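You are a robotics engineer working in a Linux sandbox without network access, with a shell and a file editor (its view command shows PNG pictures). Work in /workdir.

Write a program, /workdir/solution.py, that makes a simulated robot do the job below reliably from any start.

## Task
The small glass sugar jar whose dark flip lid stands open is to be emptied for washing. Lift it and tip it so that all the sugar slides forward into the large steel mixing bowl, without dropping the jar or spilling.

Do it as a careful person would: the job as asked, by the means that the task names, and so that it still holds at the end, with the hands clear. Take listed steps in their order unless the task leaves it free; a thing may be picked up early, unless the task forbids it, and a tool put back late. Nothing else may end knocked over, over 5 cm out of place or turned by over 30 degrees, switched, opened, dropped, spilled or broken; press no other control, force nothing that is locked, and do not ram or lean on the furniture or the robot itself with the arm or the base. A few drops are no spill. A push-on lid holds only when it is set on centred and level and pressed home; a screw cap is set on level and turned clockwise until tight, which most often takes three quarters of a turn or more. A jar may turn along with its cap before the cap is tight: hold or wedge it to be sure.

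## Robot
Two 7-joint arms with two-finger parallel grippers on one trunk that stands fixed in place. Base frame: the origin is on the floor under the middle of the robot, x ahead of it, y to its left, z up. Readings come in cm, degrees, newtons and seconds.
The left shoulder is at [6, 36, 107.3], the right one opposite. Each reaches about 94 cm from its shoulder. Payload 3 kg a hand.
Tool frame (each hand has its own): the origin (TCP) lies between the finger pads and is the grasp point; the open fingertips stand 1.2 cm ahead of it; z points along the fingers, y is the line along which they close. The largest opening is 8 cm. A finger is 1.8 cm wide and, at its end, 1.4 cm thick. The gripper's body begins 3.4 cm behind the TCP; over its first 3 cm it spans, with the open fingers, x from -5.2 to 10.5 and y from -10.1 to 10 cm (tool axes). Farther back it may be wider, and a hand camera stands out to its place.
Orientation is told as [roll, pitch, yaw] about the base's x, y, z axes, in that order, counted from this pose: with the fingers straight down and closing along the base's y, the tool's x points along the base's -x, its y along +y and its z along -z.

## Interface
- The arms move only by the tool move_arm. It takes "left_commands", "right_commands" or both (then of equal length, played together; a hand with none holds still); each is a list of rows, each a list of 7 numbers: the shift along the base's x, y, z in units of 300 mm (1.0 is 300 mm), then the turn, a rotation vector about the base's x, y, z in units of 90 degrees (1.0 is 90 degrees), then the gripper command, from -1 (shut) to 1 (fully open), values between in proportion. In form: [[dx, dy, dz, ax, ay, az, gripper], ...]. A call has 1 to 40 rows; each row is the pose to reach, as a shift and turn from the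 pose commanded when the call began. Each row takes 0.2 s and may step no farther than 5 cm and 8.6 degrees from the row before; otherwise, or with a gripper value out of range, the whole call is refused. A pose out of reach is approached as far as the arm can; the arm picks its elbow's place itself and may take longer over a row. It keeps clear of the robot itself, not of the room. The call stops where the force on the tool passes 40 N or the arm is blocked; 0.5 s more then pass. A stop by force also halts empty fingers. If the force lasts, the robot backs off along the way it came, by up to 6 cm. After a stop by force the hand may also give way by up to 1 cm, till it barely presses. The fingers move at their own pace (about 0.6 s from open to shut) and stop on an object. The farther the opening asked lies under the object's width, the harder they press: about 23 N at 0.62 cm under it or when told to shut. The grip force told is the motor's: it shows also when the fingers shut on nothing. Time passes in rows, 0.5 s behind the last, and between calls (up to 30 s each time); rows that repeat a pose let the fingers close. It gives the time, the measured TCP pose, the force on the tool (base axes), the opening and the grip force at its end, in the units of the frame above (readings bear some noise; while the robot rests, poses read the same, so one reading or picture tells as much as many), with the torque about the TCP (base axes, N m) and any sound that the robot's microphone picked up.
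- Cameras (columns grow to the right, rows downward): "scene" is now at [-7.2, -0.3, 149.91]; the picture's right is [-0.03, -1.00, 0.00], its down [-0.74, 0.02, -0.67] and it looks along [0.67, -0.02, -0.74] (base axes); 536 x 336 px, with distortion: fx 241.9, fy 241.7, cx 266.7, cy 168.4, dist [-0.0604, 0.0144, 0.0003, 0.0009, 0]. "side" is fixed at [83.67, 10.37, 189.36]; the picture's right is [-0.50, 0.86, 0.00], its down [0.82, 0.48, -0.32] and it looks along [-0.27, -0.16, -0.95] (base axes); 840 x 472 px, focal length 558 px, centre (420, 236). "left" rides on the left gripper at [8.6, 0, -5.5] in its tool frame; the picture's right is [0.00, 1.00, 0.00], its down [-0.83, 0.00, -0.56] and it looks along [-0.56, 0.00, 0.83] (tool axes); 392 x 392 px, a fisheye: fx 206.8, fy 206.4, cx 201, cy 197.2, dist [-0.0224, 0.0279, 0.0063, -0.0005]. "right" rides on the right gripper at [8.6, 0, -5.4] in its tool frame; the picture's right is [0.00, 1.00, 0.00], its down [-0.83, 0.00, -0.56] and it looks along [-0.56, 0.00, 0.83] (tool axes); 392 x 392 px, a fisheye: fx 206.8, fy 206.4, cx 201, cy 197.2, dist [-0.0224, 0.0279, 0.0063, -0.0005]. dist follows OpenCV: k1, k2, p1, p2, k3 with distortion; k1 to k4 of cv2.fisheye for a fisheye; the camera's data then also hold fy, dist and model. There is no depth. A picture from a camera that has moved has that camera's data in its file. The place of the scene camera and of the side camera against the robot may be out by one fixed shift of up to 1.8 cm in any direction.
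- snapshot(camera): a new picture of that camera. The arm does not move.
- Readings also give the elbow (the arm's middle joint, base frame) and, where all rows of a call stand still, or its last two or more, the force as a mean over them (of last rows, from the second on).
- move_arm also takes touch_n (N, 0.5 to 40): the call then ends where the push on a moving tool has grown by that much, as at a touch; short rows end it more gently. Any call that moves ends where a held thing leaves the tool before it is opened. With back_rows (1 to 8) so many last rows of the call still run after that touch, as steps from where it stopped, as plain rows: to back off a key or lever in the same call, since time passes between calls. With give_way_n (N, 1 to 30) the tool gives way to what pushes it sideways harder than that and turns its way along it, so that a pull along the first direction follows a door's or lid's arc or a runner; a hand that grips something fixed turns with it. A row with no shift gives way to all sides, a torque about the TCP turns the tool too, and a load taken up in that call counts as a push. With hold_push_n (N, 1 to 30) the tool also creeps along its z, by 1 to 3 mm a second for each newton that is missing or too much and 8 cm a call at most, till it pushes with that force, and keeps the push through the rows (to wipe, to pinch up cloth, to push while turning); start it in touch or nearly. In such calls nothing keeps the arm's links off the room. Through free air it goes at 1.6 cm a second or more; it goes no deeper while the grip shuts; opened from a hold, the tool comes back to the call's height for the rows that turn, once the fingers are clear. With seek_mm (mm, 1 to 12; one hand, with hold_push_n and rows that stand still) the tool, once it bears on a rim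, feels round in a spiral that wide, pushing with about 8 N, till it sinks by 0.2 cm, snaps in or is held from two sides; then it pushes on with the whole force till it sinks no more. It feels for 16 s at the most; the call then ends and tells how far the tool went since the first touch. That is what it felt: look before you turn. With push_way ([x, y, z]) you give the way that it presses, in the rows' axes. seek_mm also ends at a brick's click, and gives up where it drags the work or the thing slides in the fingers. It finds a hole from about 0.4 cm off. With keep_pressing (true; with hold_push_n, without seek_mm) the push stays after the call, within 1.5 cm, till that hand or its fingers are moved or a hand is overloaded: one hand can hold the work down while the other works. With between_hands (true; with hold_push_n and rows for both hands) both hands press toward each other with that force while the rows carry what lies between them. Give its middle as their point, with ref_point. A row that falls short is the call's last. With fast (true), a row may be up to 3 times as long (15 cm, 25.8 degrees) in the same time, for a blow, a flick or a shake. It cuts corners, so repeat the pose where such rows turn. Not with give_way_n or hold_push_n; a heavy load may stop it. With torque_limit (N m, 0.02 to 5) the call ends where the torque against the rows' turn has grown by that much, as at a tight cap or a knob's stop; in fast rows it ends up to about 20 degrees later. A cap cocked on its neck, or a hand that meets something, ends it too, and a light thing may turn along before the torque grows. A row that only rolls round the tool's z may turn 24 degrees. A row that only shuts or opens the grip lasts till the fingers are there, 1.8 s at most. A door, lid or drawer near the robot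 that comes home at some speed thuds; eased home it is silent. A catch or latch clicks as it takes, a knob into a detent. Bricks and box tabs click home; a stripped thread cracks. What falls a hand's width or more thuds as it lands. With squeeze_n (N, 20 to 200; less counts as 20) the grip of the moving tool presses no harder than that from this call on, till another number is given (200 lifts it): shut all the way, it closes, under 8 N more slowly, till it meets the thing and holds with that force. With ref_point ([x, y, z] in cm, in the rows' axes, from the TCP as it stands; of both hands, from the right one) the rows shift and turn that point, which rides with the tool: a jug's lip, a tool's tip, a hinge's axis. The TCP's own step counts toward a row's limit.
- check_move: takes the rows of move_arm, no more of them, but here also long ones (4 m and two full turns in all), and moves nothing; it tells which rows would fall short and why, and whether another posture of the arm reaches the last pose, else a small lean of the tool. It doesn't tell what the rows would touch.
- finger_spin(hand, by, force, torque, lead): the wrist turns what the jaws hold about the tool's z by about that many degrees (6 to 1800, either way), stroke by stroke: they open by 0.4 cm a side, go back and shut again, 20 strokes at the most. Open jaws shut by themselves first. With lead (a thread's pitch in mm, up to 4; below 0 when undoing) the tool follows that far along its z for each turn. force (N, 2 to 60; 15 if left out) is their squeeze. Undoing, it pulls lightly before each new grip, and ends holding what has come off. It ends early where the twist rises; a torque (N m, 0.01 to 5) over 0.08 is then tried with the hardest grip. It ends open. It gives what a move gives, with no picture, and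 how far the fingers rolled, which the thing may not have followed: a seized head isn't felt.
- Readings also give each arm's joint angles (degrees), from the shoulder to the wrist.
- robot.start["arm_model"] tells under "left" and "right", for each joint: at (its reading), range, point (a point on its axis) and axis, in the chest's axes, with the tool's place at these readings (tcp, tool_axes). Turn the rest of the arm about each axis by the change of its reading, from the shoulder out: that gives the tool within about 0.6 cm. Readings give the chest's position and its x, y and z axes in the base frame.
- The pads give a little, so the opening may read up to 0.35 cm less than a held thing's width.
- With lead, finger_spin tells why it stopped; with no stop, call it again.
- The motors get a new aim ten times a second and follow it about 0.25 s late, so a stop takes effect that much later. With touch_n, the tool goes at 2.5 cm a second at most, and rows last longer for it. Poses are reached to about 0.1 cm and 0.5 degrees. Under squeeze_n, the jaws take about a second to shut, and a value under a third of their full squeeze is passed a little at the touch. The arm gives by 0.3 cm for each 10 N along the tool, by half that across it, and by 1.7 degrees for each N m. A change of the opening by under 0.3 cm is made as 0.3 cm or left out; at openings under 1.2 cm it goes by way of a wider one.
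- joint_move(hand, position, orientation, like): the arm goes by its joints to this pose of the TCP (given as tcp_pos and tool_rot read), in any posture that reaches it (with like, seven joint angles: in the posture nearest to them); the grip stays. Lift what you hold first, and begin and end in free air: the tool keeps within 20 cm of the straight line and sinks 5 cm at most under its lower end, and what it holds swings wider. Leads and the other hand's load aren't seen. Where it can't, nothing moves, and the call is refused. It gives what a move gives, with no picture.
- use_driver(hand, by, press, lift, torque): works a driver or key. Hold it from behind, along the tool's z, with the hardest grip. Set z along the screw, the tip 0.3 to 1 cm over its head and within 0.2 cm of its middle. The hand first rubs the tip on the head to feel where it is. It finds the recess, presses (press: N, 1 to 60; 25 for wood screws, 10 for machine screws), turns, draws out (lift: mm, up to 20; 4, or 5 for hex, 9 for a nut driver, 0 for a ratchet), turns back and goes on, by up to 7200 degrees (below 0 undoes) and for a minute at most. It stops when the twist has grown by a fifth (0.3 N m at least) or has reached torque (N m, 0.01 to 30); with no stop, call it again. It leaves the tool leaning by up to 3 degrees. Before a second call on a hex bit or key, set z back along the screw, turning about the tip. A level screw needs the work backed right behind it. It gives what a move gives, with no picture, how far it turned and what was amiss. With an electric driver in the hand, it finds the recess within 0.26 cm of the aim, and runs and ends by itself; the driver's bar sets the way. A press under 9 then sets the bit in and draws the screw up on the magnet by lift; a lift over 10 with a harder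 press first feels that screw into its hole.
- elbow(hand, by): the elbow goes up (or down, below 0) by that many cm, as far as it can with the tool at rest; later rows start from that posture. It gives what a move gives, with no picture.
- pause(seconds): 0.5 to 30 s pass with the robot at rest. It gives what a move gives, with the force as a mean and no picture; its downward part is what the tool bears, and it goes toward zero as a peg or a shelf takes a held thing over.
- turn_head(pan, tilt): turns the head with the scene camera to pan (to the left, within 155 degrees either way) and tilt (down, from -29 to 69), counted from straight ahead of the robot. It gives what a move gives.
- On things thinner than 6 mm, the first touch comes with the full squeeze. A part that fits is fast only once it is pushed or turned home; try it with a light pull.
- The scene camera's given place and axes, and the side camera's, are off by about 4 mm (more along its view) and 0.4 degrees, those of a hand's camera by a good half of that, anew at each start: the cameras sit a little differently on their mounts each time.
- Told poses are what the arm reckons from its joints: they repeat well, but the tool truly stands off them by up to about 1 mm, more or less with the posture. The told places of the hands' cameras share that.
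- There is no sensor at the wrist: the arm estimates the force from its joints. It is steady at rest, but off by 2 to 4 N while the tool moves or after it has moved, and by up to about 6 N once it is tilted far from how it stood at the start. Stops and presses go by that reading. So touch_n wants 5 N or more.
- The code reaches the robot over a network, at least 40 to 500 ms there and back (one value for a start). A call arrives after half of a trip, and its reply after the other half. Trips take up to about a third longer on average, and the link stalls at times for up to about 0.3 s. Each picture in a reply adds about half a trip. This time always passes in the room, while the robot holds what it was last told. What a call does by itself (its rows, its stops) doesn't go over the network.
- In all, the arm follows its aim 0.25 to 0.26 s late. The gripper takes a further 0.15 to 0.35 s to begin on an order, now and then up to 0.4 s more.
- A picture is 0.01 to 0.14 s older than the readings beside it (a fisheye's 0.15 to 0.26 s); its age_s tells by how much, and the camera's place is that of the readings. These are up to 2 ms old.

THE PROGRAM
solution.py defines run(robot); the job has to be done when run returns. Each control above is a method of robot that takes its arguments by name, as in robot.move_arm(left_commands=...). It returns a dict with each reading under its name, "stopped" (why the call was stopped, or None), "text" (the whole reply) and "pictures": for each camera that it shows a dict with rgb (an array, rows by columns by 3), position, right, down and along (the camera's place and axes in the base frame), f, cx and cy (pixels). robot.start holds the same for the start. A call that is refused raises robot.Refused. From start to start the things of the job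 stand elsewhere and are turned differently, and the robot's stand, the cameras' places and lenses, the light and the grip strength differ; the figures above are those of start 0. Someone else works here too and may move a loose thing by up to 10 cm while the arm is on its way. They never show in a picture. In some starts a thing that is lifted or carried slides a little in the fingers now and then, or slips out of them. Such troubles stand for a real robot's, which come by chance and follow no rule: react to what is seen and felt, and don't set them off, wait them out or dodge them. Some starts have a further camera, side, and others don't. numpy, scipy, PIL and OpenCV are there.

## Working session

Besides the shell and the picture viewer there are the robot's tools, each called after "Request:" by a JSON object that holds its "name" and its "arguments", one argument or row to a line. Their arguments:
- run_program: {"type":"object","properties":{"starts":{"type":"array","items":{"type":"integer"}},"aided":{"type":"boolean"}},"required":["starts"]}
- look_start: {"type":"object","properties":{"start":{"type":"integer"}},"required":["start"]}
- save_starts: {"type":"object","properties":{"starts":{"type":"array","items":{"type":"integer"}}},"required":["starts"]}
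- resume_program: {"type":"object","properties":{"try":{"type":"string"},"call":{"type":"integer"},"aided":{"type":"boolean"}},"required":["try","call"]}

Start 0 reads:
t: 0.0
left_tcp_pos: [52.78, 26.63, 128.68]
left_tool_rot: [0.0, 0.1, 0.0]
left_wrist_force: [0.0, 0.0, 0.0]
left_torque: [0.0, 0.0, 0.0]
left_opening: 8.0
left_finger_force: 0.1
left_joint angles: [6.0, -13.2, 4.5, 101.4, 1.0, 91.9, 10.4]
left_elbow: [6.69, 35.3, 139.89]
right_tcp_pos: [45.66, -16.43, 129.26]
right_tool_rot: [0.0, 0.1, 0.0]
right_wrist_force: [0.0, 0.0, 0.0]
right_torque: [0.0, 0.0, 0.0]
right_opening: 8.0
right_finger_force: 0.2
right_joint angles: [14.5, -19.3, 9.3, 106.2, 3.1, 93.0, 23.5]
right_elbow: [3.0, -35.4, 139.8]
chest position: [0.02, -0.01, 107.29]
chest axes: [[1.0, 0.0, 0.0], [0.0, 1.0, 0.0], [0.0, 0.0, 1.0]]
head pan, tilt: [-1.9, 47.7]
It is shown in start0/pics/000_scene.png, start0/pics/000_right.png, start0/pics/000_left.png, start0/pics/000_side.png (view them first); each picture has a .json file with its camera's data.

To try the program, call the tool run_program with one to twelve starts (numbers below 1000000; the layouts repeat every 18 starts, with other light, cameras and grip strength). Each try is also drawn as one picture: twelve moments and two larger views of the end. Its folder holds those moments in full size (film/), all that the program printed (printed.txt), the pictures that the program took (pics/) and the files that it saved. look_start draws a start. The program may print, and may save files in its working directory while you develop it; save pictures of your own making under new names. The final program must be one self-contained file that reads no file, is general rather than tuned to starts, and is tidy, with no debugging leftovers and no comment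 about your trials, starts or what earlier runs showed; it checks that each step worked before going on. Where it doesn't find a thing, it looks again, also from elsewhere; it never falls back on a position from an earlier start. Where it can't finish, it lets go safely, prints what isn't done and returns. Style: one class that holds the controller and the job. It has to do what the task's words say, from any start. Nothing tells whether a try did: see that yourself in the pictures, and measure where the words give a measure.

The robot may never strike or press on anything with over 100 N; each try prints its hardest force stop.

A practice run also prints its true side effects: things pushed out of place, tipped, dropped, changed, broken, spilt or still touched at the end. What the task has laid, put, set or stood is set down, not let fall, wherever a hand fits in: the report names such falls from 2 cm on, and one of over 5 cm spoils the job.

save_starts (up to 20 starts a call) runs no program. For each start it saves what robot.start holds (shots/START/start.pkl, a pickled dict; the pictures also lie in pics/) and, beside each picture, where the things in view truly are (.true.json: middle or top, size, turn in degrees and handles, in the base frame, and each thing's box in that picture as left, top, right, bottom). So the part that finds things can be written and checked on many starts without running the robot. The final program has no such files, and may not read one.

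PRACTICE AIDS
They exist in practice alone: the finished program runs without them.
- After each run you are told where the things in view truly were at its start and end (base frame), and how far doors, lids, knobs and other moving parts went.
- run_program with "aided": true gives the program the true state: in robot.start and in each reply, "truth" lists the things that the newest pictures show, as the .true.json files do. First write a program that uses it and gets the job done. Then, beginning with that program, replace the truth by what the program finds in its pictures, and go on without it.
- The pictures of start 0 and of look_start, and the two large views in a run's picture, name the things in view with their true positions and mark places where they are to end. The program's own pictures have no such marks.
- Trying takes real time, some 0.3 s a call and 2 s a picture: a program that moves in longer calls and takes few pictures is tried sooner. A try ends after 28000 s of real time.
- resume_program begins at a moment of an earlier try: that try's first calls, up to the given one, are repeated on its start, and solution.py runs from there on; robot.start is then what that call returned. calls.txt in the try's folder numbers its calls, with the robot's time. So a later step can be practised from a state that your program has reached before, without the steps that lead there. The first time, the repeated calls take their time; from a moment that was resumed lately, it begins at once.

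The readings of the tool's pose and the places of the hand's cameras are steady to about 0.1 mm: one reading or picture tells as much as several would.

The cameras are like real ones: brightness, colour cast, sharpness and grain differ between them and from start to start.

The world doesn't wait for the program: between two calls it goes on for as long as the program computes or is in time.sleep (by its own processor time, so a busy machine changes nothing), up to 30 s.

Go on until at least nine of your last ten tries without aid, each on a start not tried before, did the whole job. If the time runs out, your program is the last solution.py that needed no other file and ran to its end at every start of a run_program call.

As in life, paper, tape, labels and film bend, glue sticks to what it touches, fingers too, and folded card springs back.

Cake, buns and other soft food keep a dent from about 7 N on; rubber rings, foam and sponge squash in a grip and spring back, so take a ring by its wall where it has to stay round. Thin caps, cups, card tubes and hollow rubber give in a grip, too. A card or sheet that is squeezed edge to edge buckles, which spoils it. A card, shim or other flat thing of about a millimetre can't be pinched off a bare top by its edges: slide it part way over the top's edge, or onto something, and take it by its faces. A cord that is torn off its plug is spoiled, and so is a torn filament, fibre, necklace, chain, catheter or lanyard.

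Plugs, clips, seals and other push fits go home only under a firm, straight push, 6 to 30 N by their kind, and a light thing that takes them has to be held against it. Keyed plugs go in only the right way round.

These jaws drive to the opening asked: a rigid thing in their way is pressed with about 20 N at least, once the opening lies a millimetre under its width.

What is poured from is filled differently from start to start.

```bash
cd /workdir; ls -laR . | head -50; for f in start0/pics/*.json; do echo $f; cat $f; echo; done; nproc; free -g; python3 -V
```

```text
.:
total 16
drwxr-xr-x  4 agent agent 4096 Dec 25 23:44 .
drwxr-xr-x 22 root  root  4096 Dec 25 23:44 ..
drwxr-xr-x  2 agent agent 4096 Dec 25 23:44 pics
drwxr-xr-x  3 agent agent 4096 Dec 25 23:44 start0

./pics:
total 8
drwxr-xr-x 2 agent agent 4096 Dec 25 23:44 .
drwxr-xr-x 4 agent agent 4096 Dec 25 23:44 ..

./start0:
total 12
drwxr-xr-x 3 agent agent 4096 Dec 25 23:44 .
drwxr-xr-x 4 agent agent 4096 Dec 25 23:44 ..
drwxr-xr-x 2 agent agent 4096 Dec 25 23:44 pics

./start0/pics:
total 1324
drwxr-xr-x 2 agent agent   4096 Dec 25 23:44 .
drwxr-xr-x 3 agent agent   4096 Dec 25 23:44 ..
-rw-r--r-- 1 agent agent    267 Jan  1  1970 000_left.json
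-rw-r--r-- 1 agent agent 198270 Jan  1  1970 000_left.png
-rw-r--r-- 1 agent agent    272 Jan  1  1970 000_right.json
-rw-r--r-- 1 agent agent 224174 Jan  1  1970 000_right.png
-rw-r--r-- 1 agent agent    273 Jan  1  1970 000_scene.json
-rw-r--r-- 1 agent agent 251674 Jan  1  1970 000_scene.png
-rw-r--r-- 1 agent agent    196 Jan  1  1970 000_side.json
-rw-r--r-- 1 agent agent 650985 Jan  1  1970 000_side.png
start0/pics/000_left.json
{"position": [44.19, 26.66, 134.22], "right": [0.0007, 1.0, 0.0007], "down": [0.829, -0.001, 0.5592], "along": [0.5592, 0.0002, -0.829], "f": 206.8, "cx": 201.0, "cy": 197.2, "fy": 206.4, "dist": [-0.0224, 0.0279, 0.0063, -0.0005], "model": "fisheye", "age_s": 0.231}
start0/pics/000_right.json
{"position": [37.09, -16.46, 134.62], "right": [0.0008, 1.0, 0.0002], "down": [0.8289, -0.0008, 0.5595], "along": [0.5595, -0.0003, -0.8289], "f": 206.8, "cx": 201.0, "cy": 197.2, "fy": 206.4, "dist": [-0.0224, 0.0279, 0.0063, -0.0005], "model": "fisheye", "age_s": 0.234}
start0/pics/000_scene.json
{"position": [-7.2, -0.3, 149.91], "right": [-0.0325, -0.9995, 0.0], "down": [-0.7392, 0.0241, -0.6731], "along": [0.6727, -0.0219, -0.7396], "f": 241.9, "cx": 266.7, "cy": 168.4, "fy": 241.7, "dist": [-0.0604, 0.0144, 0.0003, 0.0009, 0], "model": "radial", "age_s": 0.028}
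start0/pics/000_side.json
{"position": [83.67, 10.37, 189.36], "right": [-0.5033, 0.8641, 0.0], "down": [0.8194, 0.4772, -0.3177], "along": [-0.2745, -0.1599, -0.9482], "f": 558.5, "cx": 420.0, "cy": 236.0, "age_s": 0.112}
2
               total        used        free      shared  buff/cache   available
Mem:               3           0           3           0           0           3
Swap:              0           0           0
Python 3.13.15
```

View /workdir/start0/pics/000_scene.png

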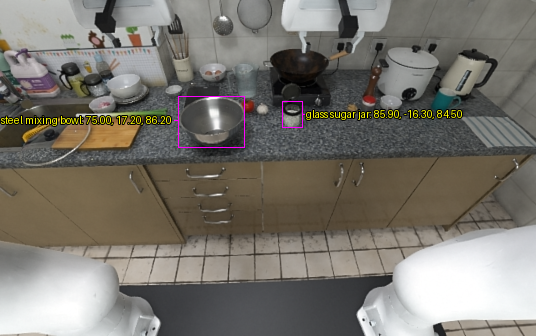

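View /workdir/start0/pics/000_side.png

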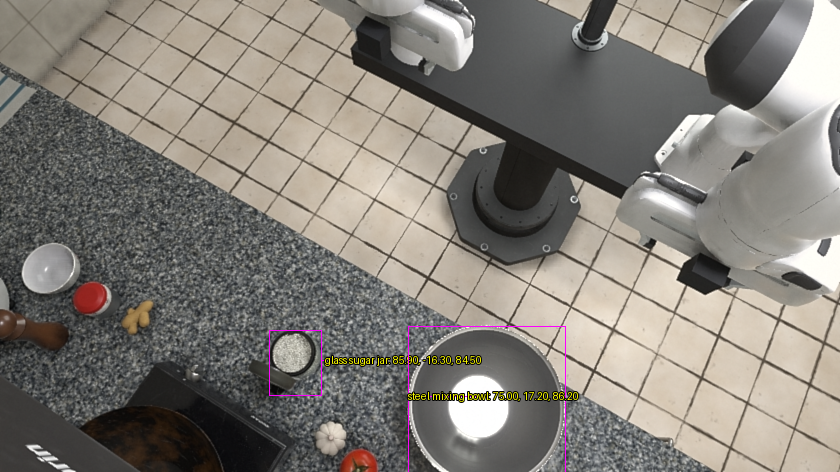

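View /workdir/start0/pics/000_left.png

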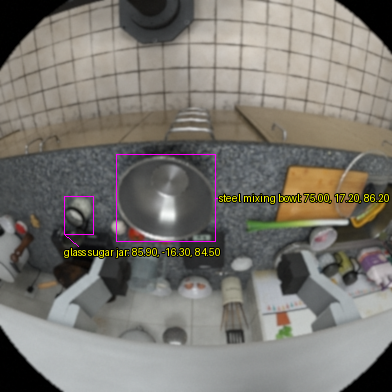

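View /workdir/start0/pics/000_right.png

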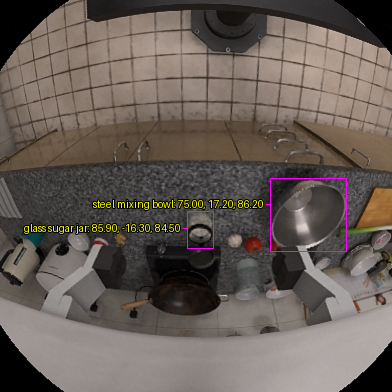

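Request:
{"name": "save_starts", "arguments": {
  "starts": [0,1,2,3,4,5,6,7,8,9,10,11,12,13,14,15,16,17]
}}

```text
shots/0: start.pkl, pics/000_scene.true.json, pics/000_right.true.json, pics/000_left.true.json, pics/000_side.true.json
shots/1: start.pkl, pics/000_scene.true.json, pics/000_right.true.json, pics/000_left.true.json, pics/000_side.true.json
shots/2: start.pkl, pics/000_scene.true.json, pics/000_right.true.json, pics/000_left.true.json, pics/000_side.true.json
shots/3: start.pkl, pics/000_scene.true.json, pics/000_right.true.json, pics/000_left.true.json, pics/000_side.true.json
shots/4: start.pkl, pics/000_scene.true.json, pics/000_right.true.json, pics/000_left.true.json, pics/000_side.true.json
shots/5: start.pkl, pics/000_scene.true.json, pics/000_right.true.json, pics/000_left.true.json, pics/000_side.true.json
shots/6: start.pkl, pics/000_scene.true.json, pics/000_right.true.json, pics/000_left.true.json, pics/000_side.true.json
shots/7: start.pkl, pics/000_scene.true.json, pics/000_right.true.json, pics/000_left.true.json, pics/000_side.true.json
shots/8: start.pkl, pics/000_scene.true.json, pics/000_right.true.json, pics/000_left.true.json, pics/000_side.true.json
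shots/9: start.pkl, pics/000_scene.true.json, pics/000_right.true.json, pics/000_left.true.json, pics/000_side.true.json
shots/10: start.pkl, pics/000_scene.true.json, pics/000_right.true.json, pics/000_left.true.json, pics/000_side.true.json
shots/11: start.pkl, pics/000_scene.true.json, pics/000_right.true.json, pics/000_left.true.json, pics/000_side.true.json
shots/12: start.pkl, pics/000_scene.true.json, pics/000_right.true.json, pics/000_left.true.json, pics/000_side.true.json
shots/13: start.pkl, pics/000_scene.true.json, pics/000_right.true.json, pics/000_left.true.json, pics/000_side.true.json
shots/14: start.pkl, pics/000_scene.true.json, pics/000_right.true.json, pics/000_left.true.json, pics/000_side.true.json
shots/15: start.pkl, pics/000_scene.true.json, pics/000_right.true.json, pics/000_left.true.json, pics/000_side.true.json
shots/16: start.pkl, pics/000_scene.true.json, pics/000_right.true.json, pics/000_left.true.json, pics/000_side.true.json
shots/17: start.pkl, pics/000_scene.true.json, pics/000_right.true.json, pics/000_left.true.json, pics/000_side.true.json
```

```bash
cd /workdir; ls shots/0 shots/0/pics; cat shots/0/pics/*.true.json; python3 -c "
import pickle,pprint
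d=pickle.load(open('shots/0/start.pkl','rb'))
for k,v in d.items():
    if k=='pictures':
        for c,p in v.items(): print(c,{a:(b if a!='rgb' else b.shape) for a,b in p.items()})
    else: print(k); pprint.pprint(v,width=200)
"
```

```text
shots/0:
pics
start.pkl

shots/0/pics:
000_left.json
000_left.png
000_left.true.json
000_right.json
000_right.png
000_right.true.json
000_scene.json
000_scene.png
000_scene.true.json
000_side.json
000_side.png
000_side.true.json
{"time_s": 0.0, "things": [{"name": "glass sugar jar", "centre": [85.9, -16.3, 84.5], "size": [12.1, 8.8, 9.0], "yaw": 6.0, "tilt": 0, "foot_top_z": [80.0, 89.0], "box": [64, 196, 93, 234]}, {"name": "steel mixing bowl", "centre": [75.0, 17.2, 86.2], "size": [26.0, 25.6, 12.5], "yaw": -2.0, "tilt": 0, "foot_top_z": [80.0, 92.5], "box": [116, 154, 215, 241]}]}{"time_s": 0.0, "things": [{"name": "glass sugar jar", "centre": [85.9, -16.3, 84.5], "size": [12.1, 8.8, 9.0], "yaw": 6.0, "tilt": 0, "foot_top_z": [80.0, 89.0], "box": [187, 211, 213, 248]}, {"name": "steel mixing bowl", "centre": [75.0, 17.2, 86.2], "size": [26.0, 25.6, 12.5], "yaw": -2.0, "tilt": 0, "foot_top_z": [80.0, 92.5], "box": [270, 178, 346, 251]}]}{"time_s": 0.0, "things": [{"name": "glass sugar jar", "centre": [85.9, -16.3, 84.5], "size": [12.1, 8.8, 9.0], "yaw": 6.0, "tilt": 0, "foot_top_z": [80.0, 89.0], "box": [282, 101, 302, 127]}, {"name": "steel mixing bowl", "centre": [75.0, 17.2, 86.2], "size": [26.0, 25.6, 12.5], "yaw": -2.0, "tilt": 0, "foot_top_z": [80.0, 92.5], "box": [178, 96, 244, 147]}]}{"time_s": 0.0, "things": [{"name": "glass sugar jar", "centre": [85.9, -16.3, 84.5], "size": [12.1, 8.8, 9.0], "yaw": 6.0, "tilt": 0, "foot_top_z": [80.0, 89.0], "box": [269, 330, 321, 395]}, {"name": "steel mixing bowl", "centre": [75.0, 17.2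, 86.2], "size": [26.0, 25.6, 12.5], "yaw": -2.0, "tilt": 0, "foot_top_z": [80.0, 92.5], "box": [408, 326, 565, 472]}]}stopped
None
text
('t: 0.0\n'
 'left_tcp_pos: [52.78, 26.63, 128.68]\n'
 'left_tool_rot: [0.0, 0.1, 0.0]\n'
 'left_wrist_force: [0.0, 0.0, 0.0]\n'
 'left_torque: [0.0, 0.0, 0.0]\n'
 'left_opening: 8.0\n'
 'left_finger_force: 0.1\n'
 'left_joint angles: [6.0, -13.2, 4.5, 101.4, 1.0, 91.9, 10.4]\n'
 'left_elbow: [6.69, 35.3, 139.89]\n'
 'right_tcp_pos: [45.66, -16.43, 129.26]\n'
 'right_tool_rot: [0.0, 0.1, 0.0]\n'
 'right_wrist_force: [0.0, 0.0, 0.0]\n'
 'right_torque: [0.0, 0.0, 0.0]\n'
 'right_opening: 8.0\n'
 'right_finger_force: 0.2\n'
 'right_joint angles: [14.5, -19.3, 9.3, 106.2, 3.1, 93.0, 23.5]\n'
 'right_elbow: [3.0, -35.4, 139.8]\n'
 'chest position: [0.02, -0.01, 107.29]\n'
 'chest axes: [[1.0, 0.0, 0.0], [0.0, 1.0, 0.0], [0.0, 0.0, 1.0]]\n'
 'head pan, tilt: [-1.9, 47.7]')
t
0.0
left_tcp_pos
[52.78, 26.63, 128.68]
left_tool_rot
[0.0, 0.1, 0.0]
left_wrist_force
[0.0, 0.0, 0.0]
left_torque
[0.0, 0.0, 0.0]
left_opening
8.0
left_finger_force
0.1
left_joint angles
[6.0, -13.2, 4.5, 101.4, 1.0, 91.9, 10.4]
left_elbow
[6.69, 35.3, 139.89]
right_tcp_pos
[45.66, -16.43, 129.26]
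right_tool_rot
[0.0, 0.1, 0.0]
right_wrist_force
[0.0, 0.0, 0.0]
right_torque
[0.0, 0.0, 0.0]
right_opening
8.0
right_finger_force
0.2
right_joint angles
[14.5, -19.3, 9.3, 106.2, 3.1, 93.0, 23.5]
right_elbow
[3.0, -35.4, 139.8]
chest position
[0.02, -0.01, 107.29]
chest axes
[[1.0, 0.0, 0.0], [0.0, 1.0, 0.0], [0.0, 0.0, 1.0]]
head pan, tilt
[-1.9, 47.7]
scene {'position': array([ -7.2 ,  -0.3 , 149.91]), 'right': array([-0.0325, -0.9995,  0.    ]), 'down': array([-0.7392,  0.0241, -0.6731]), 'along': array([ 0.6727, -0.0219, -0.7396]), 'f': 241.9, 'cx': 266.7, 'cy': 168.4, 'fy': 241.7, 'dist': array([-0.0604,  0.0144,  0.0003,  0.0009,  0.    ]), 'model': 'radial', 'age_s': 0.028, 'rgb': (336, 536, 3)}
right {'position': array([ 37.09, -16.46, 134.62]), 'right': array([8.e-04, 1.e+00, 2.e-04]), 'down': array([ 8.289e-01, -8.000e-04,  5.595e-01]), 'along': array([ 5.595e-01, -3.000e-04, -8.289e-01]), 'f': 206.8, 'cx': 201.0, 'cy': 197.2, 'fy': 206.4, 'dist': array([-0.0224,  0.0279,  0.0063, -0.0005]), 'model': 'fisheye', 'age_s': 0.234, 'rgb': (392, 392, 3)}
left {'position': array([ 44.19,  26.66, 134.22]), 'right': array([7.e-04, 1.e+00, 7.e-04]), 'down': array([ 0.829 , -0.001 ,  0.5592]), 'along': array([ 5.592e-01,  2.000e-04, -8.290e-01]), 'f': 206.8, 'cx': 201.0, 'cy': 197.2, 'fy': 206.4, 'dist': array([-0.0224,  0.0279,  0.0063, -0.0005]), 'model': 'fisheye', 'age_s': 0.231, 'rgb': (392, 392, 3)}
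side {'position': array([ 83.67,  10.37, 189.36]), 'right': array([-0.5033,  0.8641,  0.    ]), 'down': array([ 0.8194,  0.4772, -0.3177]), 'along': array([-0.2745, -0.1599, -0.9482]), 'f': 558.5, 'cx': 420.0, 'cy': 236.0, 'age_s': 0.112, 'rgb': (472, 840, 3)}
arm_model
{'left': {'at': [6.03, -13.24, 4.5, 101.4, 1.04, 91.9, 10.42],
          'axis': [[0.0, 0.0, -1.0], [0.1051, 0.9945, 0.0], [0.2277, -0.0241, -0.9734], [0.1807, 0.9834, 0.018], [-0.9829, 0.1812, -0.0314], [0.1813, 0.9834, -0.0002], [0.0017, -0.0001, 1.0]],
          'point': [[6.0, 36.0, 0.0], [6.0, 36.0, 0.0], [-1.2, 36.76, 30.76], [6.7, 35.28, 32.64], [44.16, 28.22, 42.1], [44.16, 28.22, 42.1], [52.8, 26.63, 31.38]],
          'range': [[-164.0, 164.0], [-99.0, 99.0], [-164.0, 164.0], [6.0, 174.0], [-164.0, 164.0], [-33.0, 179.0], [-209.0, 119.0]],
          'slides': [False, False, False, False, False, False, False],
          'tcp': [52.78, 26.63, 21.38],
          'tool_axes': [[-1.0, 0.0004, 0.0017], [0.0004, 1.0, 0.0001], [-0.0017, 0.0001, -1.0]]},
 'right': {'at': [14.48, -19.31, 9.31, 106.2, 3.07, 92.95, 23.46],
           'axis': [[0.0, 0.0, 1.0], [-0.2501, 0.9682, 0.0], [-0.3202, -0.0827, 0.9437], [-0.3947, 0.9172, -0.0535], [0.9163, 0.3973, 0.0502], [-0.3977, 0.9175, -0.0001], [-0.0011, -0.0006, -1.0]],
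           'point': [[6.0, -36.0, 0.0], [6.0, -36.0, 0.0], [-4.12, -38.61, 29.82], [2.99, -35.4, 32.51], [37.62, -19.9, 42.67], [37.62, -19.9, 42.67], [45.68, -16.41, 31.96]],
           'range': [[-164.0, 164.0], [-99.0, 99.0], [-164.0, 164.0], [6.0, 174.0], [-164.0, 164.0], [-33.0, 179.0], [-209.0, 119.0]],
           'slides': [False, False, False, False, False, False, False],
           'tcp': [45.67, -16.42, 21.96],
           'tool_axes': [[-1.0, 0.0003, 0.0011], [0.0003, 1.0, -0.0006], [-0.0011, -0.0006, -1.0]]}}
```

```bash
cd /workdir; cat > /tmp/s.py <<'E'
import pickle,json,glob
import numpy as np
from PIL import Image
for s in range(18):
    d=pickle.load(open(f'shots/{s}/start.pkl','rb'))
    th={}
    for f in glob.glob(f'shots/{s}/pics/*.true.json'):
        for t in json.load(open(f))['things']: th[t['name']]=t
    print(s,d['left_tcp_pos'],d['right_tcp_pos'],d['head pan, tilt'],d['chest position'],d['pictures']['scene']['position'],d['pictures']['scene']['f'],d['pictures']['left']['f'],list(d['pictures']))
    for n,t in th.items(): print('    ',n,t['centre'],t['size'],t['yaw'],t['foot_top_z'])
ims=[Image.fromarray(pickle.load(open(f'shots/{s}/start.pkl','rb'))['pictures']['scene']['rgb']) for s in range(18)]
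for k in range(2):
    W=Image.new('RGB',(536*3,336*3))
    for i in range(9): W.paste(ims[k*9+i],((i%3)*536,(i//3)*336))
    W.save(f'/tmp/scene{k}.png')
E
python3 /tmp/s.py
```

```text
0 [52.78, 26.63, 128.68] [45.66, -16.43, 129.26] [-1.9, 47.7] [0.02, -0.01, 107.29] [ -7.2   -0.3  149.91] 241.9 206.8 ['scene', 'right', 'left', 'side']
     glass sugar jar [85.9, -16.3, 84.5] [12.1, 8.8, 9.0] 6.0 [80.0, 89.0]
     steel mixing bowl [75.0, 17.2, 86.2] [26.0, 25.6, 12.5] -2.0 [80.0, 92.5]
1 [58.12, 17.42, 125.19] [55.85, -27.06, 127.76] [-3.8, 47.9] [-0.0, 0.01, 107.29] [ -7.25  -0.6  149.86] 239.7 206.8 ['scene', 'right', 'left', 'side']
     glass sugar jar [82.7, -21.6, 84.5] [12.1, 8.8, 9.0] -133.0 [80.0, 89.0]
     steel mixing bowl [68.9, 12.0, 86.2] [26.0, 25.6, 12.5] 87.0 [80.0, 92.5]Traceback (most recent call last):
  File "/tmp/s.py", line 10, in <module>
    for n,t in th.items(): print('    ',n,t['centre'],t['size'],t['yaw'],t['foot_top_z'])
                                                      ~^^^^^^^^
KeyError: 'size'
```

View /tmp/scene0.png

```text
The path /tmp/scene0.png does not exist. Please provide a valid path.
```

View /tmp/scene1.png

```text
The path /tmp/scene1.png does not exist. Please provide a valid path.
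```

```bash
cd /workdir; sed -i "s/print('    ',n,t\['centre'\].*/print('    ',{k:v for k,v in t.items() if k!='box'})/" /tmp/s.py; python3 /tmp/s.py
```

```text
0 [52.78, 26.63, 128.68] [45.66, -16.43, 129.26] [-1.9, 47.7] [0.02, -0.01, 107.29] [ -7.2   -0.3  149.91] 241.9 206.8 ['scene', 'right', 'left', 'side']
     {'name': 'glass sugar jar', 'centre': [85.9, -16.3, 84.5], 'size': [12.1, 8.8, 9.0], 'yaw': 6.0, 'tilt': 0, 'foot_top_z': [80.0, 89.0]}
     {'name': 'steel mixing bowl', 'centre': [75.0, 17.2, 86.2], 'size': [26.0, 25.6, 12.5], 'yaw': -2.0, 'tilt': 0, 'foot_top_z': [80.0, 92.5]}
1 [58.12, 17.42, 125.19] [55.85, -27.06, 127.76] [-3.8, 47.9] [-0.0, 0.01, 107.29] [ -7.25  -0.6  149.86] 239.7 206.8 ['scene', 'right', 'left', 'side']
     {'name': 'glass sugar jar', 'centre': [82.7, -21.6, 84.5], 'size': [12.1, 8.8, 9.0], 'yaw': -133.0, 'tilt': 0, 'foot_top_z': [80.0, 89.0]}
     {'name': 'steel mixing bowl', 'centre': [68.9, 12.0, 86.2], 'size': [26.0, 25.6, 12.5], 'yaw': 87.0, 'tilt': 0, 'foot_top_z': [80.0, 92.5]}
     {'name': 'sugar jar lid', 'centre': [80.2, -24.3, 92.9], 'handles': [[79.8, -24.7, 87.7]], 'moves': 'turns', 'axis': [0.74, -0.68, 0.0], 'pivot': [80.6, -23.9, 88.6], 'now': 85.0, 'shut_open': [0.0, 85.0]}
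2 [51.15, 13.22, 123.11] [45.89, -27.72, 125.89] [5.9, 35.8] [0.0, 0.0, 107.31] [ -6.14   1.07 151.94] 252.4 206.8 ['scene', 'right', 'left', 'side']
     {'name': 'glass sugar jar', 'centre': [72.4, -27.0, 84.5], 'size': [12.1, 8.8, 9.0], 'yaw': -4.0, 'tilt': 0, 'foot_top_z': [80.0, 89.0]}
     {'name': 'steel mixing bowl', 'centre': [77.0, 13.0, 86.2], 'size': [26.0, 25.6, 12.5], 'yaw': -90.0, 'tilt': 0, 'foot_top_z': [80.0, 92.5]}
     {'name': 'sugar jar lid', 'centre': [76.0, -27.3, 92.9], 'handles': [[76.6, -27.3, 87.7]], 'moves': 'turns', 'axis': [0.07, 1.0, 0.0], 'pivot': [75.5, -27.2, 88.6], 'now': 85.0, 'shut_open': [0.0, 85.0]}
3 [56.05, 24.84, 126.37] [50.03, -15.1, 120.48] [-5.0, 43.9] [-0.0, 0.01, 107.31] [ -6.84  -0.84 150.53] 274.2 206.8 ['scene', 'right', 'left', 'side']
     {'name': 'glass sugar jar', 'centre': [73.0, -5.6, 84.5], 'size': [12.1, 8.8, 9.0], 'yaw': -21.0, 'tilt': 0, 'foot_top_z': [80.0, 89.0]}
     {'name': 'steel mixing bowl', 'centre': [72.0, 18.0, 86.2], 'size': [26.0, 25.6, 12.5], 'yaw': -90.0, 'tilt': 0, 'foot_top_z': [80.0, 92.5]}
     {'name': 'sugar jar lid', 'centre': [76.4, -6.9, 92.9], 'handles': [[77.0, -7.1, 87.7]], 'moves': 'turns', 'axis': [0.35, 0.94, 0.0], 'pivot': [75.9, -6.7, 88.6], 'now': 85.0, 'shut_open': [0.0, 85.0]}
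4 [47.51, 9.74, 123.42] [49.19, -32.04, 120.48] [-16.2, 32.3] [-0.01, 0.01, 107.29] [ -6.25  -2.95 152.57] 241.2 206.8 ['scene', 'right', 'left', 'side']
     {'name': 'glass sugar jar', 'centre': [91.5, -35.8, 84.5], 'size': [12.1, 8.8, 9.0], 'yaw': -114.0, 'tilt': 0, 'foot_top_z': [80.0, 89.0]}
     {'name': 'steel mixing bowl', 'centre': [78.9, 14.2, 86.2], 'size': [26.0, 25.6, 12.5], 'yaw': -89.0, 'tilt': 0, 'foot_top_z': [80.0, 92.5]}
5 [62.02, 20.2, 126.19] [60.53, -32.31, 120.81] [-0.3, 34.5] [0.0, -0.01, 107.28] [-5.9800e+00 -6.0000e-02  1.5218e+02] 269.8 206.8 ['scene', 'right', 'left', 'side']
     {'name': 'glass sugar jar', 'centre': [83.3, -26.2, 84.5], 'size': [12.1, 8.8, 9.0], 'yaw': -25.0, 'tilt': 0, 'foot_top_z': [80.0, 89.0]}
     {'name': 'steel mixing bowl', 'centre': [77.0, 18.0, 86.2], 'size': [26.0, 25.6, 12.5], 'yaw': -90.0, 'tilt': 0, 'foot_top_z': [80.0, 92.5]}
     {'name': 'sugar jar lid', 'centre': [86.6, -27.7, 92.9], 'handles': [[87.1, -28.0, 87.7]], 'moves': 'turns', 'axis': [0.42, 0.91, 0.0], 'pivot': [86.0, -27.5, 88.6], 'now': 85.0, 'shut_open': [0.0, 85.0]}
6 [56.66, 27.74, 121.78] [49.1, -19.29, 127.63] [-2.2, 47.8] [0.01, -0.0, 107.29] [ -7.22  -0.36 149.88] 231.4 206.8 ['scene', 'right', 'left', 'side']
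     {'name': 'glass sugar jar', 'centre': [76.9, -20.4, 84.5], 'size': [12.1, 8.8, 9.0], 'yaw': -117.0, 'tilt': 0, 'foot_top_z': [80.0, 89.0]}
     {'name': 'steel mixing bowl', 'centre': [80.7, 18.7, 86.2], 'size': [26.0, 25.6, 12.5], 'yaw': 90.0, 'tilt': 0, 'foot_top_z': [80.0, 92.5]}
     {'name': 'sugar jar lid', 'centre': [75.2, -23.6, 92.9], 'handles': [[74.9, -24.1, 87.7]], 'moves': 'turns', 'axis': [0.89, -0.46, 0.0], 'pivot': [75.5, -23.1, 88.6], 'now': 85.0, 'shut_open': [0.0, 85.0]}
7 [46.49, 13.9, 122.93] [49.46, -20.66, 130.53] [-16.6, 32.1] [-0.0, 0.0, 107.29] [ -6.26  -3.04 152.62] 224.4 206.8 ['scene', 'right', 'left', 'side']
     {'name': 'glass sugar jar', 'centre': [69.3, -20.6, 84.5], 'size': [12.1, 8.8, 9.0], 'yaw': 142.0, 'tilt': 0, 'foot_top_z': [80.0, 89.0]}
     {'name': 'steel mixing bowl', 'centre': [77.0, 8.0, 86.2], 'size': [26.0, 25.6, 12.5], 'yaw': -90.0, 'tilt': 0, 'foot_top_z': [80.0, 92.5]}
     {'name': 'sugar jar lid', 'centre': [66.5, -18.4, 92.9], 'handles': [[66.0, -18.0, 87.7]], 'moves': 'turns', 'axis': [-0.62, -0.79, 0.0], 'pivot': [66.9, -18.7, 88.6], 'now': 85.0, 'shut_open': [0.0, 85.0]}
8 [54.81, 20.79, 129.8] [52.36, -24.43, 125.38] [-14.1, 32.7] [-0.01, 0.0, 107.32] [ -6.18  -2.57 152.5 ] 241.4 206.8 ['scene', 'right', 'left', 'side']
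     {'name': 'glass sugar jar', 'centre': [69.7, -19.3, 84.5], 'size': [12.1, 8.8, 9.0], 'yaw': -37.0, 'tilt': 0, 'foot_top_z': [80.0, 89.0]}
     {'name': 'steel mixing bowl', 'centre': [72.0, 8.0, 86.2], 'size': [26.0, 25.6, 12.5], 'yaw': -90.0, 'tilt': 0, 'foot_top_z': [80.0, 92.5]}
     {'name': 'sugar jar lid', 'centre': [72.6, -21.5, 92.9], 'handles': [[73.1, -21.8, 87.7]], 'moves': 'turns', 'axis': [0.6, 0.8, 0.0], 'pivot': [72.1, -21.1, 88.6], 'now': 85.0, 'shut_open': [0.0, 85.0]}
9 [52.32, 18.88, 120.55] [55.07, -25.09, 127.57] [-3.9, 30.8] [-0.0, -0.01, 107.3] [ -5.76  -0.72 152.85] 256.7 206.8 ['scene', 'right', 'left', 'side']
     {'name': 'glass sugar jar', 'centre': [78.1, -22.5, 84.5], 'size': [12.1, 8.8, 9.0], 'yaw': -113.0, 'tilt': 0, 'foot_top_z': [80.0, 89.0]}
     {'name': 'steel mixing bowl', 'centre': [77.0, 13.0, 86.2], 'size': [26.0, 25.6, 12.5], 'yaw': -90.0, 'tilt': 0, 'foot_top_z': [80.0, 92.5]}
     {'name': 'sugar jar lid', 'centre': [76.6, -25.8, 92.9], 'handles': [[76.4, -26.4, 87.7]], 'moves': 'turns', 'axis': [0.92, -0.39, 0.0], 'pivot': [76.9, -25.3, 88.6], 'now': 85.0, 'shut_open': [0.0, 85.0]}
10 [56.46, 20.24, 126.34] [56.29, -24.53, 124.51] [-7.8, 33.9] [-0.0, -0.01, 107.3] [ -6.03  -1.42 152.29] 236.0 206.8 ['scene', 'right', 'left', 'side']
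     {'name': 'glass sugar jar', 'centre': [75.1, -27.5, 84.5], 'size': [12.1, 8.8, 9.0], 'yaw': 119.0, 'tilt': 0, 'foot_top_z': [80.0, 89.0]}
     {'name': 'steel mixing bowl', 'centre': [80.2, 19.4, 86.2], 'size': [26.0, 25.6, 12.5], 'yaw': 5.0, 'tilt': 0, 'foot_top_z': [80.0, 92.5]}
     {'name': 'sugar jar lid', 'centre': [73.4, -24.3, 92.9], 'handles': [[73.1, -23.8, 87.7]], 'moves': 'turns', 'axis': [-0.88, -0.48, 0.0], 'pivot': [73.7, -24.8, 88.6], 'now': 85.0, 'shut_open': [0.0, 85.0]}
11 [55.6, 28.61, 124.93] [62.87, -18.55, 123.62] [7.7, 45.4] [0.01, -0.0, 107.32] [ -7.03   1.26 150.28] 246.8 206.8 ['scene', 'right', 'left', 'side']
     {'name': 'glass sugar jar', 'centre': [72.2, -8.5, 84.5], 'size': [12.1, 8.8, 9.0], 'yaw': -116.0, 'tilt': 0, 'foot_top_z': [80.0, 89.0]}
     {'name': 'steel mixing bowl', 'centre': [73.4, 14.4, 86.2], 'size': [26.0, 25.6, 12.5], 'yaw': -5.0, 'tilt': 0, 'foot_top_z': [80.0, 92.5]}
     {'name': 'sugar jar lid', 'centre': [70.6, -11.7, 92.9], 'handles': [[70.3, -12.3, 87.7]], 'moves': 'turns', 'axis': [0.9, -0.44, 0.0], 'pivot': [70.9, -11.2, 88.6], 'now': 85.0, 'shut_open': [0.0, 85.0]}
12 [50.48, 15.08, 120.52] [53.38, -26.4, 123.88] [-5.2, 52.2] [0.01, -0.01, 107.3] [ -7.75  -0.78 149.21] 226.5 206.8 ['scene', 'right', 'left', 'side']
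     {'name': 'glass sugar jar', 'centre': [79.6, -32.9, 84.5], 'size': [12.1, 8.8, 9.0], 'yaw': 167.0, 'tilt': 0, 'foot_top_z': [80.0, 89.0]}
     {'name': 'steel mixing bowl', 'centre': [67.8, 20.3, 86.2], 'size': [26.0, 25.6, 12.5], 'yaw': -180.0, 'tilt': 0, 'foot_top_z': [80.0, 92.5]}
     {'name': 'sugar jar lid', 'centre': [76.1, -32.1, 92.9], 'handles': [[75.5, -31.9, 87.7]], 'moves': 'turns', 'axis': [-0.22, -0.98, 0.0], 'pivot': [76.6, -32.2, 88.6], 'now': 85.0, 'shut_open': [0.0, 85.0]}
13 [61.81, 23.89, 121.85] [54.14, -23.83, 121.32] [1.5, 36.6] [-0.01, -0.01, 107.29] [ -6.14   0.27 151.79] 282.0 206.8 ['scene', 'right', 'left', 'side']
     {'name': 'glass sugar jar', 'centre': [65.9, -22.5, 84.5], 'size': [12.1, 8.8, 9.0], 'yaw': 146.0, 'tilt': 0, 'foot_top_z': [80.0, 89.0]}
     {'name': 'steel mixing bowl', 'centre': [68.2, 16.0, 86.2], 'size': [26.0, 25.6, 12.5], 'yaw': -3.0, 'tilt': 0, 'foot_top_z': [80.0, 92.5]}
     {'name': 'sugar jar lid', 'centre': [63.0, -20.5, 92.9], 'handles': [[62.5, -20.1, 87.7]], 'moves': 'turns', 'axis': [-0.57, -0.82, 0.0], 'pivot': [63.4, -20.8, 88.6], 'now': 85.0, 'shut_open': [0.0, 85.0]}
14 [56.01, 25.58, 129.45] [63.26, -20.85, 123.03] [-1.3, 30.4] [-0.0, -0.01, 107.32] [ -5.72  -0.24 152.93] 263.7 206.8 ['scene', 'right', 'left', 'side']
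     {'name': 'glass sugar jar', 'centre': [75.7, -8.8, 84.5], 'size': [12.1, 8.8, 9.0], 'yaw': 12.0, 'tilt': 0, 'foot_top_z': [80.0, 89.0]}
     {'name': 'steel mixing bowl', 'centre': [77.0, 18.0, 86.2], 'size': [26.0, 25.6, 12.5], 'yaw': -90.0, 'tilt': 0, 'foot_top_z': [80.0, 92.5]}
     {'name': 'sugar jar lid', 'centre': [79.2, -8.0, 92.9], 'handles': [[79.8, -7.9, 87.7]], 'moves': 'turns', 'axis': [-0.21, 0.98, 0.0], 'pivot': [78.7, -8.1, 88.6], 'now': 85.0, 'shut_open': [0.0, 85.0]}
15 [46.9, 12.47, 127.27] [52.6, -30.29, 124.11] [10.2, 44.4] [-0.0, -0.01, 107.31] [ -7.     1.69 150.44] 236.9 206.8 ['scene', 'right', 'left', 'side']
     {'name': 'glass sugar jar', 'centre': [88.0, -30.6, 84.5], 'size': [12.1, 8.8, 9.0], 'yaw': 158.0, 'tilt': 0, 'foot_top_z': [80.0, 89.0]}
     {'name': 'steel mixing bowl', 'centre': [77.0, 18.0, 86.2], 'size': [26.0, 25.6, 12.5], 'yaw': -90.0, 'tilt': 0, 'foot_top_z': [80.0, 92.5]}
     {'name': 'sugar jar lid', 'centre': [84.6, -29.3, 92.9], 'handles': [[84.0, -29.1, 87.7]], 'moves': 'turns', 'axis': [-0.37, -0.93, 0.0], 'pivot': [85.1, -29.5, 88.6], 'now': 85.0, 'shut_open': [0.0, 85.0]}
16 [42.45, 29.0, 122.75] [57.58, -16.64, 121.14] [24.4, 49.8] [-0.0, 0.01, 107.32] [ -8.23   3.7  149.57] 240.6 206.8 ['scene', 'right', 'left', 'side']
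     {'name': 'glass sugar jar', 'centre': [69.5, -8.9, 84.5], 'size': [12.1, 8.8, 9.0], 'yaw': -113.0, 'tilt': 0, 'foot_top_z': [80.0, 89.0]}
     {'name': 'steel mixing bowl', 'centre': [68.4, 29.7, 86.2], 'size': [26.0, 25.6, 12.5], 'yaw': -90.0, 'tilt': 0, 'foot_top_z': [80.0, 92.5]}
     {'name': 'sugar jar lid', 'centre': [68.0, -12.2, 92.9], 'handles': [[67.8, -12.8, 87.7]], 'moves': 'turns', 'axis': [0.92, -0.39, 0.0], 'pivot': [68.3, -11.7, 88.6], 'now': 85.0, 'shut_open': [0.0, 85.0]}
17 [52.31, 11.52, 129.89] [59.29, -33.17, 126.32] [3.8, 39.5] [0.01, 0.0, 107.3] [ -6.4    0.67 151.28] 280.0 206.8 ['scene', 'right', 'left', 'side']
     {'name': 'glass sugar jar', 'centre': [82.9, -23.1, 84.5], 'size': [12.1, 8.8, 9.0], 'yaw': -146.0, 'tilt': 0, 'foot_top_z': [80.0, 89.0]}
     {'name': 'steel mixing bowl', 'centre': [75.2, 7.5, 86.2], 'size': [26.0, 25.6, 12.5], 'yaw': -91.0, 'tilt': 0, 'foot_top_z': [80.0, 92.5]}
     {'name': 'sugar jar lid', 'centre': [79.9, -25.1, 92.9], 'handles': [[79.4, -25.5, 87.7]], 'moves': 'turns', 'axis': [0.56, -0.83, 0.0], 'pivot': [80.4, -24.8, 88.6], 'now': 85.0, 'shut_open': [0.0, 85.0]}
```

View /tmp/scene0.png

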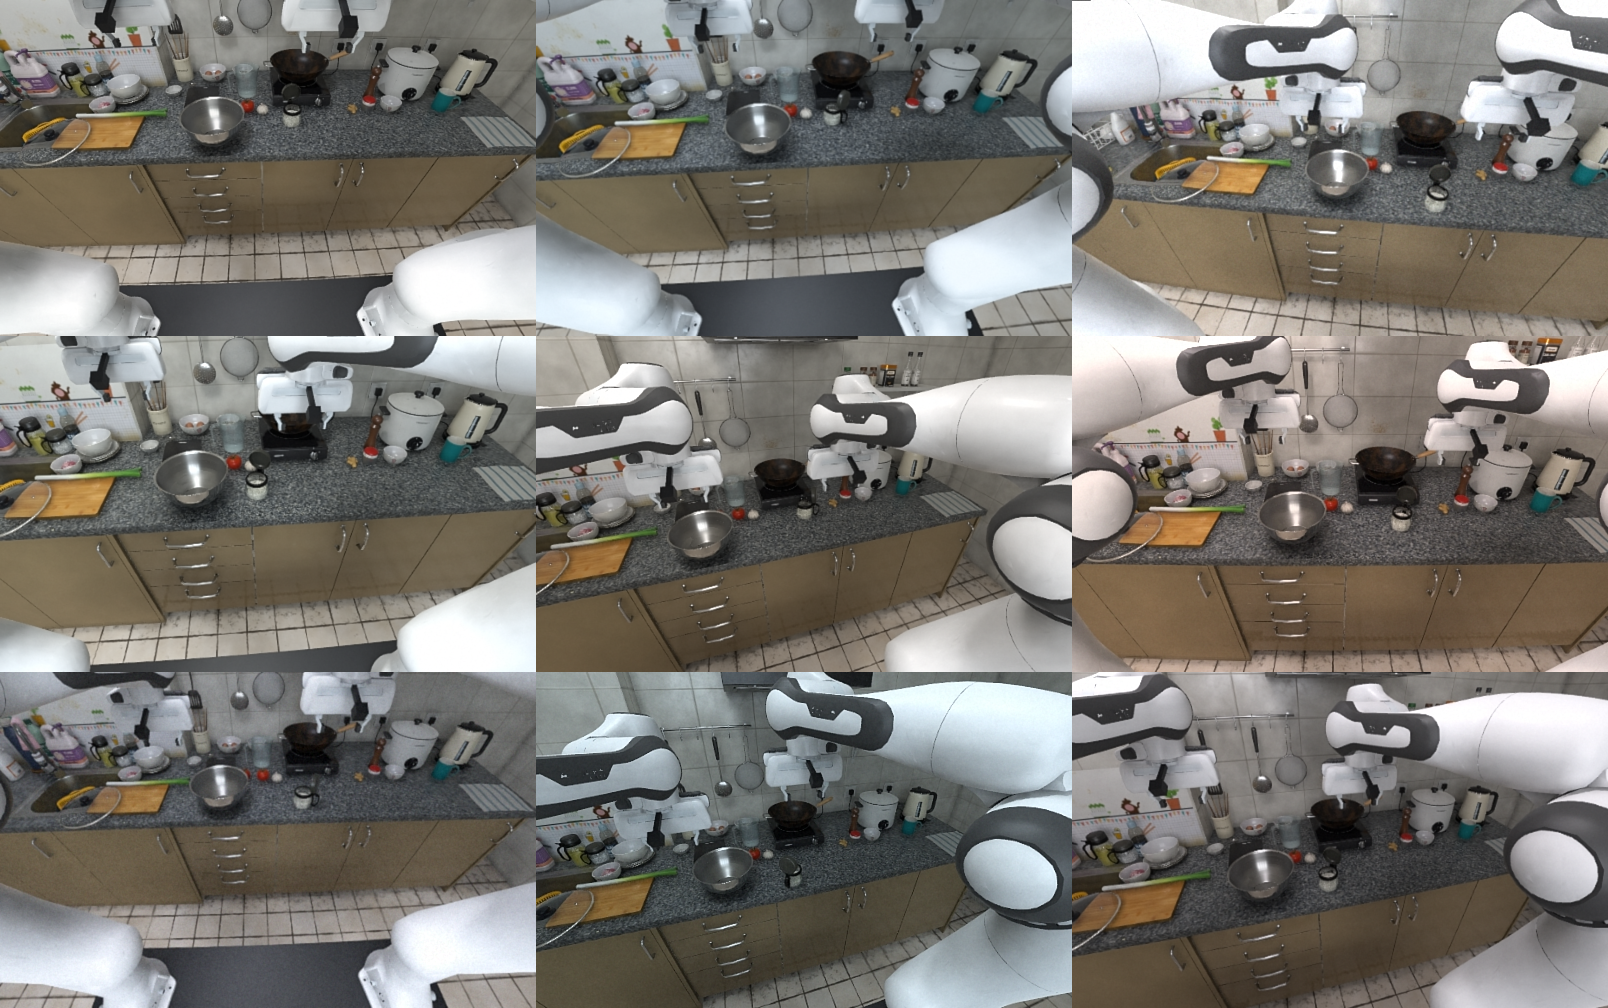

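View /tmp/scene1.png

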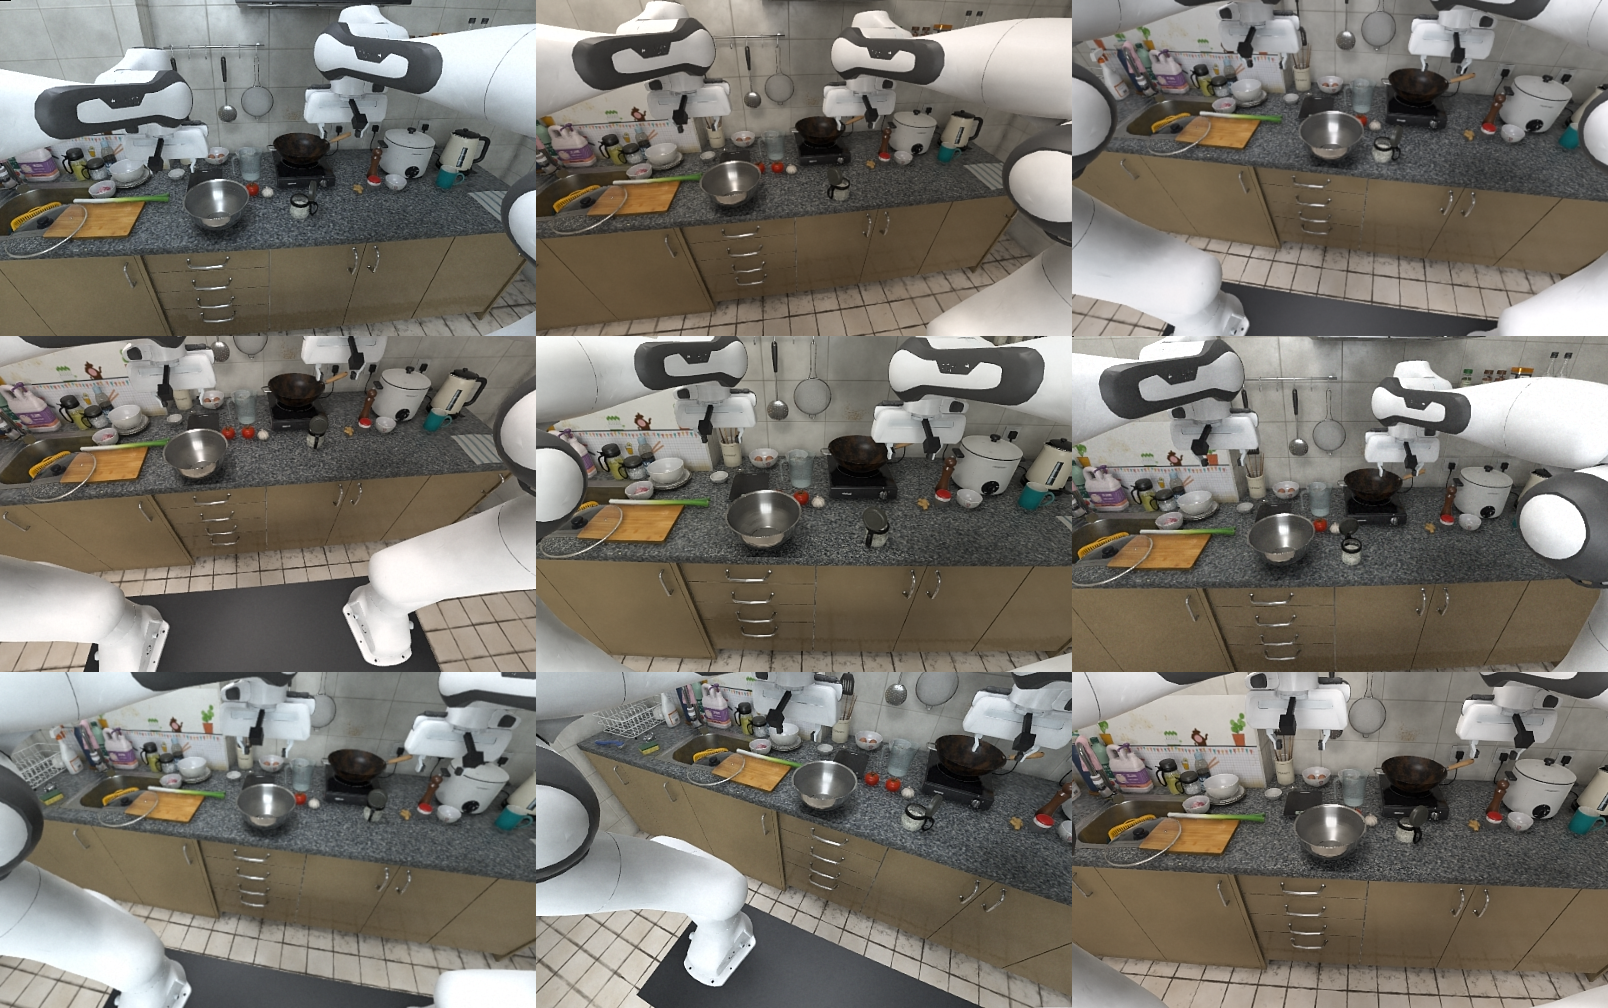

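```bash
cd /workdir; cat > /tmp/s2.py <<'E'
import pickle,json,glob
import numpy as np
from PIL import Image
for cam in ['scene','right','side']:
    W=Image.new('RGB',(6*260,3*260))
    for s in range(18):
        d=pickle.load(open(f'shots/{s}/start.pkl','rb'))
        th={t['name']:t for t in json.load(open(f'shots/{s}/pics/000_{cam}.true.json'))['things']}
        if 'glass sugar jar' not in th: print(cam,s,'no jar'); continue
        b=th['glass sugar jar']['box']; cx=(b[0]+b[2])//2; cy=(b[1]+b[3])//2
        r=60 if cam=='side' else 32
        im=Image.fromarray(d['pictures'][cam]['rgb']).crop((cx-r,cy-r-5,cx+r,cy+r-5)).resize((260,260),Image.BICUBIC)
        W.paste(im,((s%6)*260,(s//6)*260))
    W.save(f'/tmp/z_{cam}.png')
for s in range(18):
    d=pickle.load(open(f'shots/{s}/start.pkl','rb')); p=d['pictures']['side']; print(s,p['position'],p['along'],p['f'], d['pictures']['right']['f'],d['pictures']['right']['cx'],d['pictures']['right']['dist'])
E
python3 /tmp/s2.py
```

```text
0 [ 83.67  10.37 189.36] [-0.2745 -0.1599 -0.9482] 558.5 206.8 201.0 [-0.0224  0.0279  0.0063 -0.0005]
1 [ 70.94 -24.19 188.45] [-0.0819  0.2402 -0.9673] 505.4 206.8 201.0 [-0.0224  0.0279  0.0063 -0.0005]
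2 [ 81.14  25.36 182.42] [-0.2604 -0.3737 -0.8903] 496.0 206.8 201.0 [-0.0224  0.0279  0.0063 -0.0005]
3 [ 70.14  11.92 181.85] [-0.1324 -0.0867 -0.9874] 648.4 206.8 201.0 [-0.0224  0.0279  0.0063 -0.0005]
4 [ 85.99   2.16 196.93] [-0.217  -0.1525 -0.9642] 604.1 206.8 201.0 [-0.0224  0.0279  0.0063 -0.0005]
5 [ 71.03  11.72 192.02] [-0.0506 -0.1405 -0.9888] 605.4 206.8 201.0 [-0.0224  0.0279  0.0063 -0.0005]
6 [ 78.05  -2.35 188.08] [-0.1499  0.0379 -0.988 ] 644.2 206.8 201.0 [-0.0224  0.0279  0.0063 -0.0005]
7 [ 80.27 -27.85 179.6 ] [-0.224   0.3061 -0.9253] 502.0 206.8 201.0 [-0.0224  0.0279  0.0063 -0.0005]
8 [ 85.26  -5.65 181.6 ] [-0.308   0.0426 -0.9504] 602.4 206.8 201.0 [-0.0224  0.0279  0.0063 -0.0005]
9 [ 48.96  -8.89 184.1 ] [ 0.2726  0.0821 -0.9586] 648.4 206.8 201.0 [-0.0224  0.0279  0.0063 -0.0005]
10 [ 83.68   2.22 190.5 ] [-0.043  -0.0256 -0.9987] 648.4 206.8 201.0 [-0.0224  0.0279  0.0063 -0.0005]
11 [ 87.86   2.05 179.56] [-0.31    0.0927 -0.9462] 564.2 206.8 201.0 [-0.0224  0.0279  0.0063 -0.0005]
12 [ 70.47  23.81 192.95] [-0.1168 -0.2644 -0.9573] 577.1 206.8 201.0 [-0.0224  0.0279  0.0063 -0.0005]
13 [ 80.82  -8.36 185.34] [-0.2969  0.1027 -0.9494] 581.5 206.8 201.0 [-0.0224  0.0279  0.0063 -0.0005]
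14 [ 82.05 -20.5  178.39] [-0.2379  0.3517 -0.9054] 477.5 206.8 201.0 [-0.0224  0.0279  0.0063 -0.0005]
15 [ 83.51 -12.84 195.51] [-0.1396  0.1072 -0.9844] 457.3 206.8 201.0 [-0.0224  0.0279  0.0063 -0.0005]
16 [ 79.31   6.35 186.54] [-0.2635  0.0704 -0.9621] 614.8 206.8 201.0 [-0.0224  0.0279  0.0063 -0.0005]
17 [ 85.81  -5.36 186.15] [-0.2415  0.0014 -0.9704] 639.3 206.8 201.0 [-0.0224  0.0279  0.0063 -0.0005]
```

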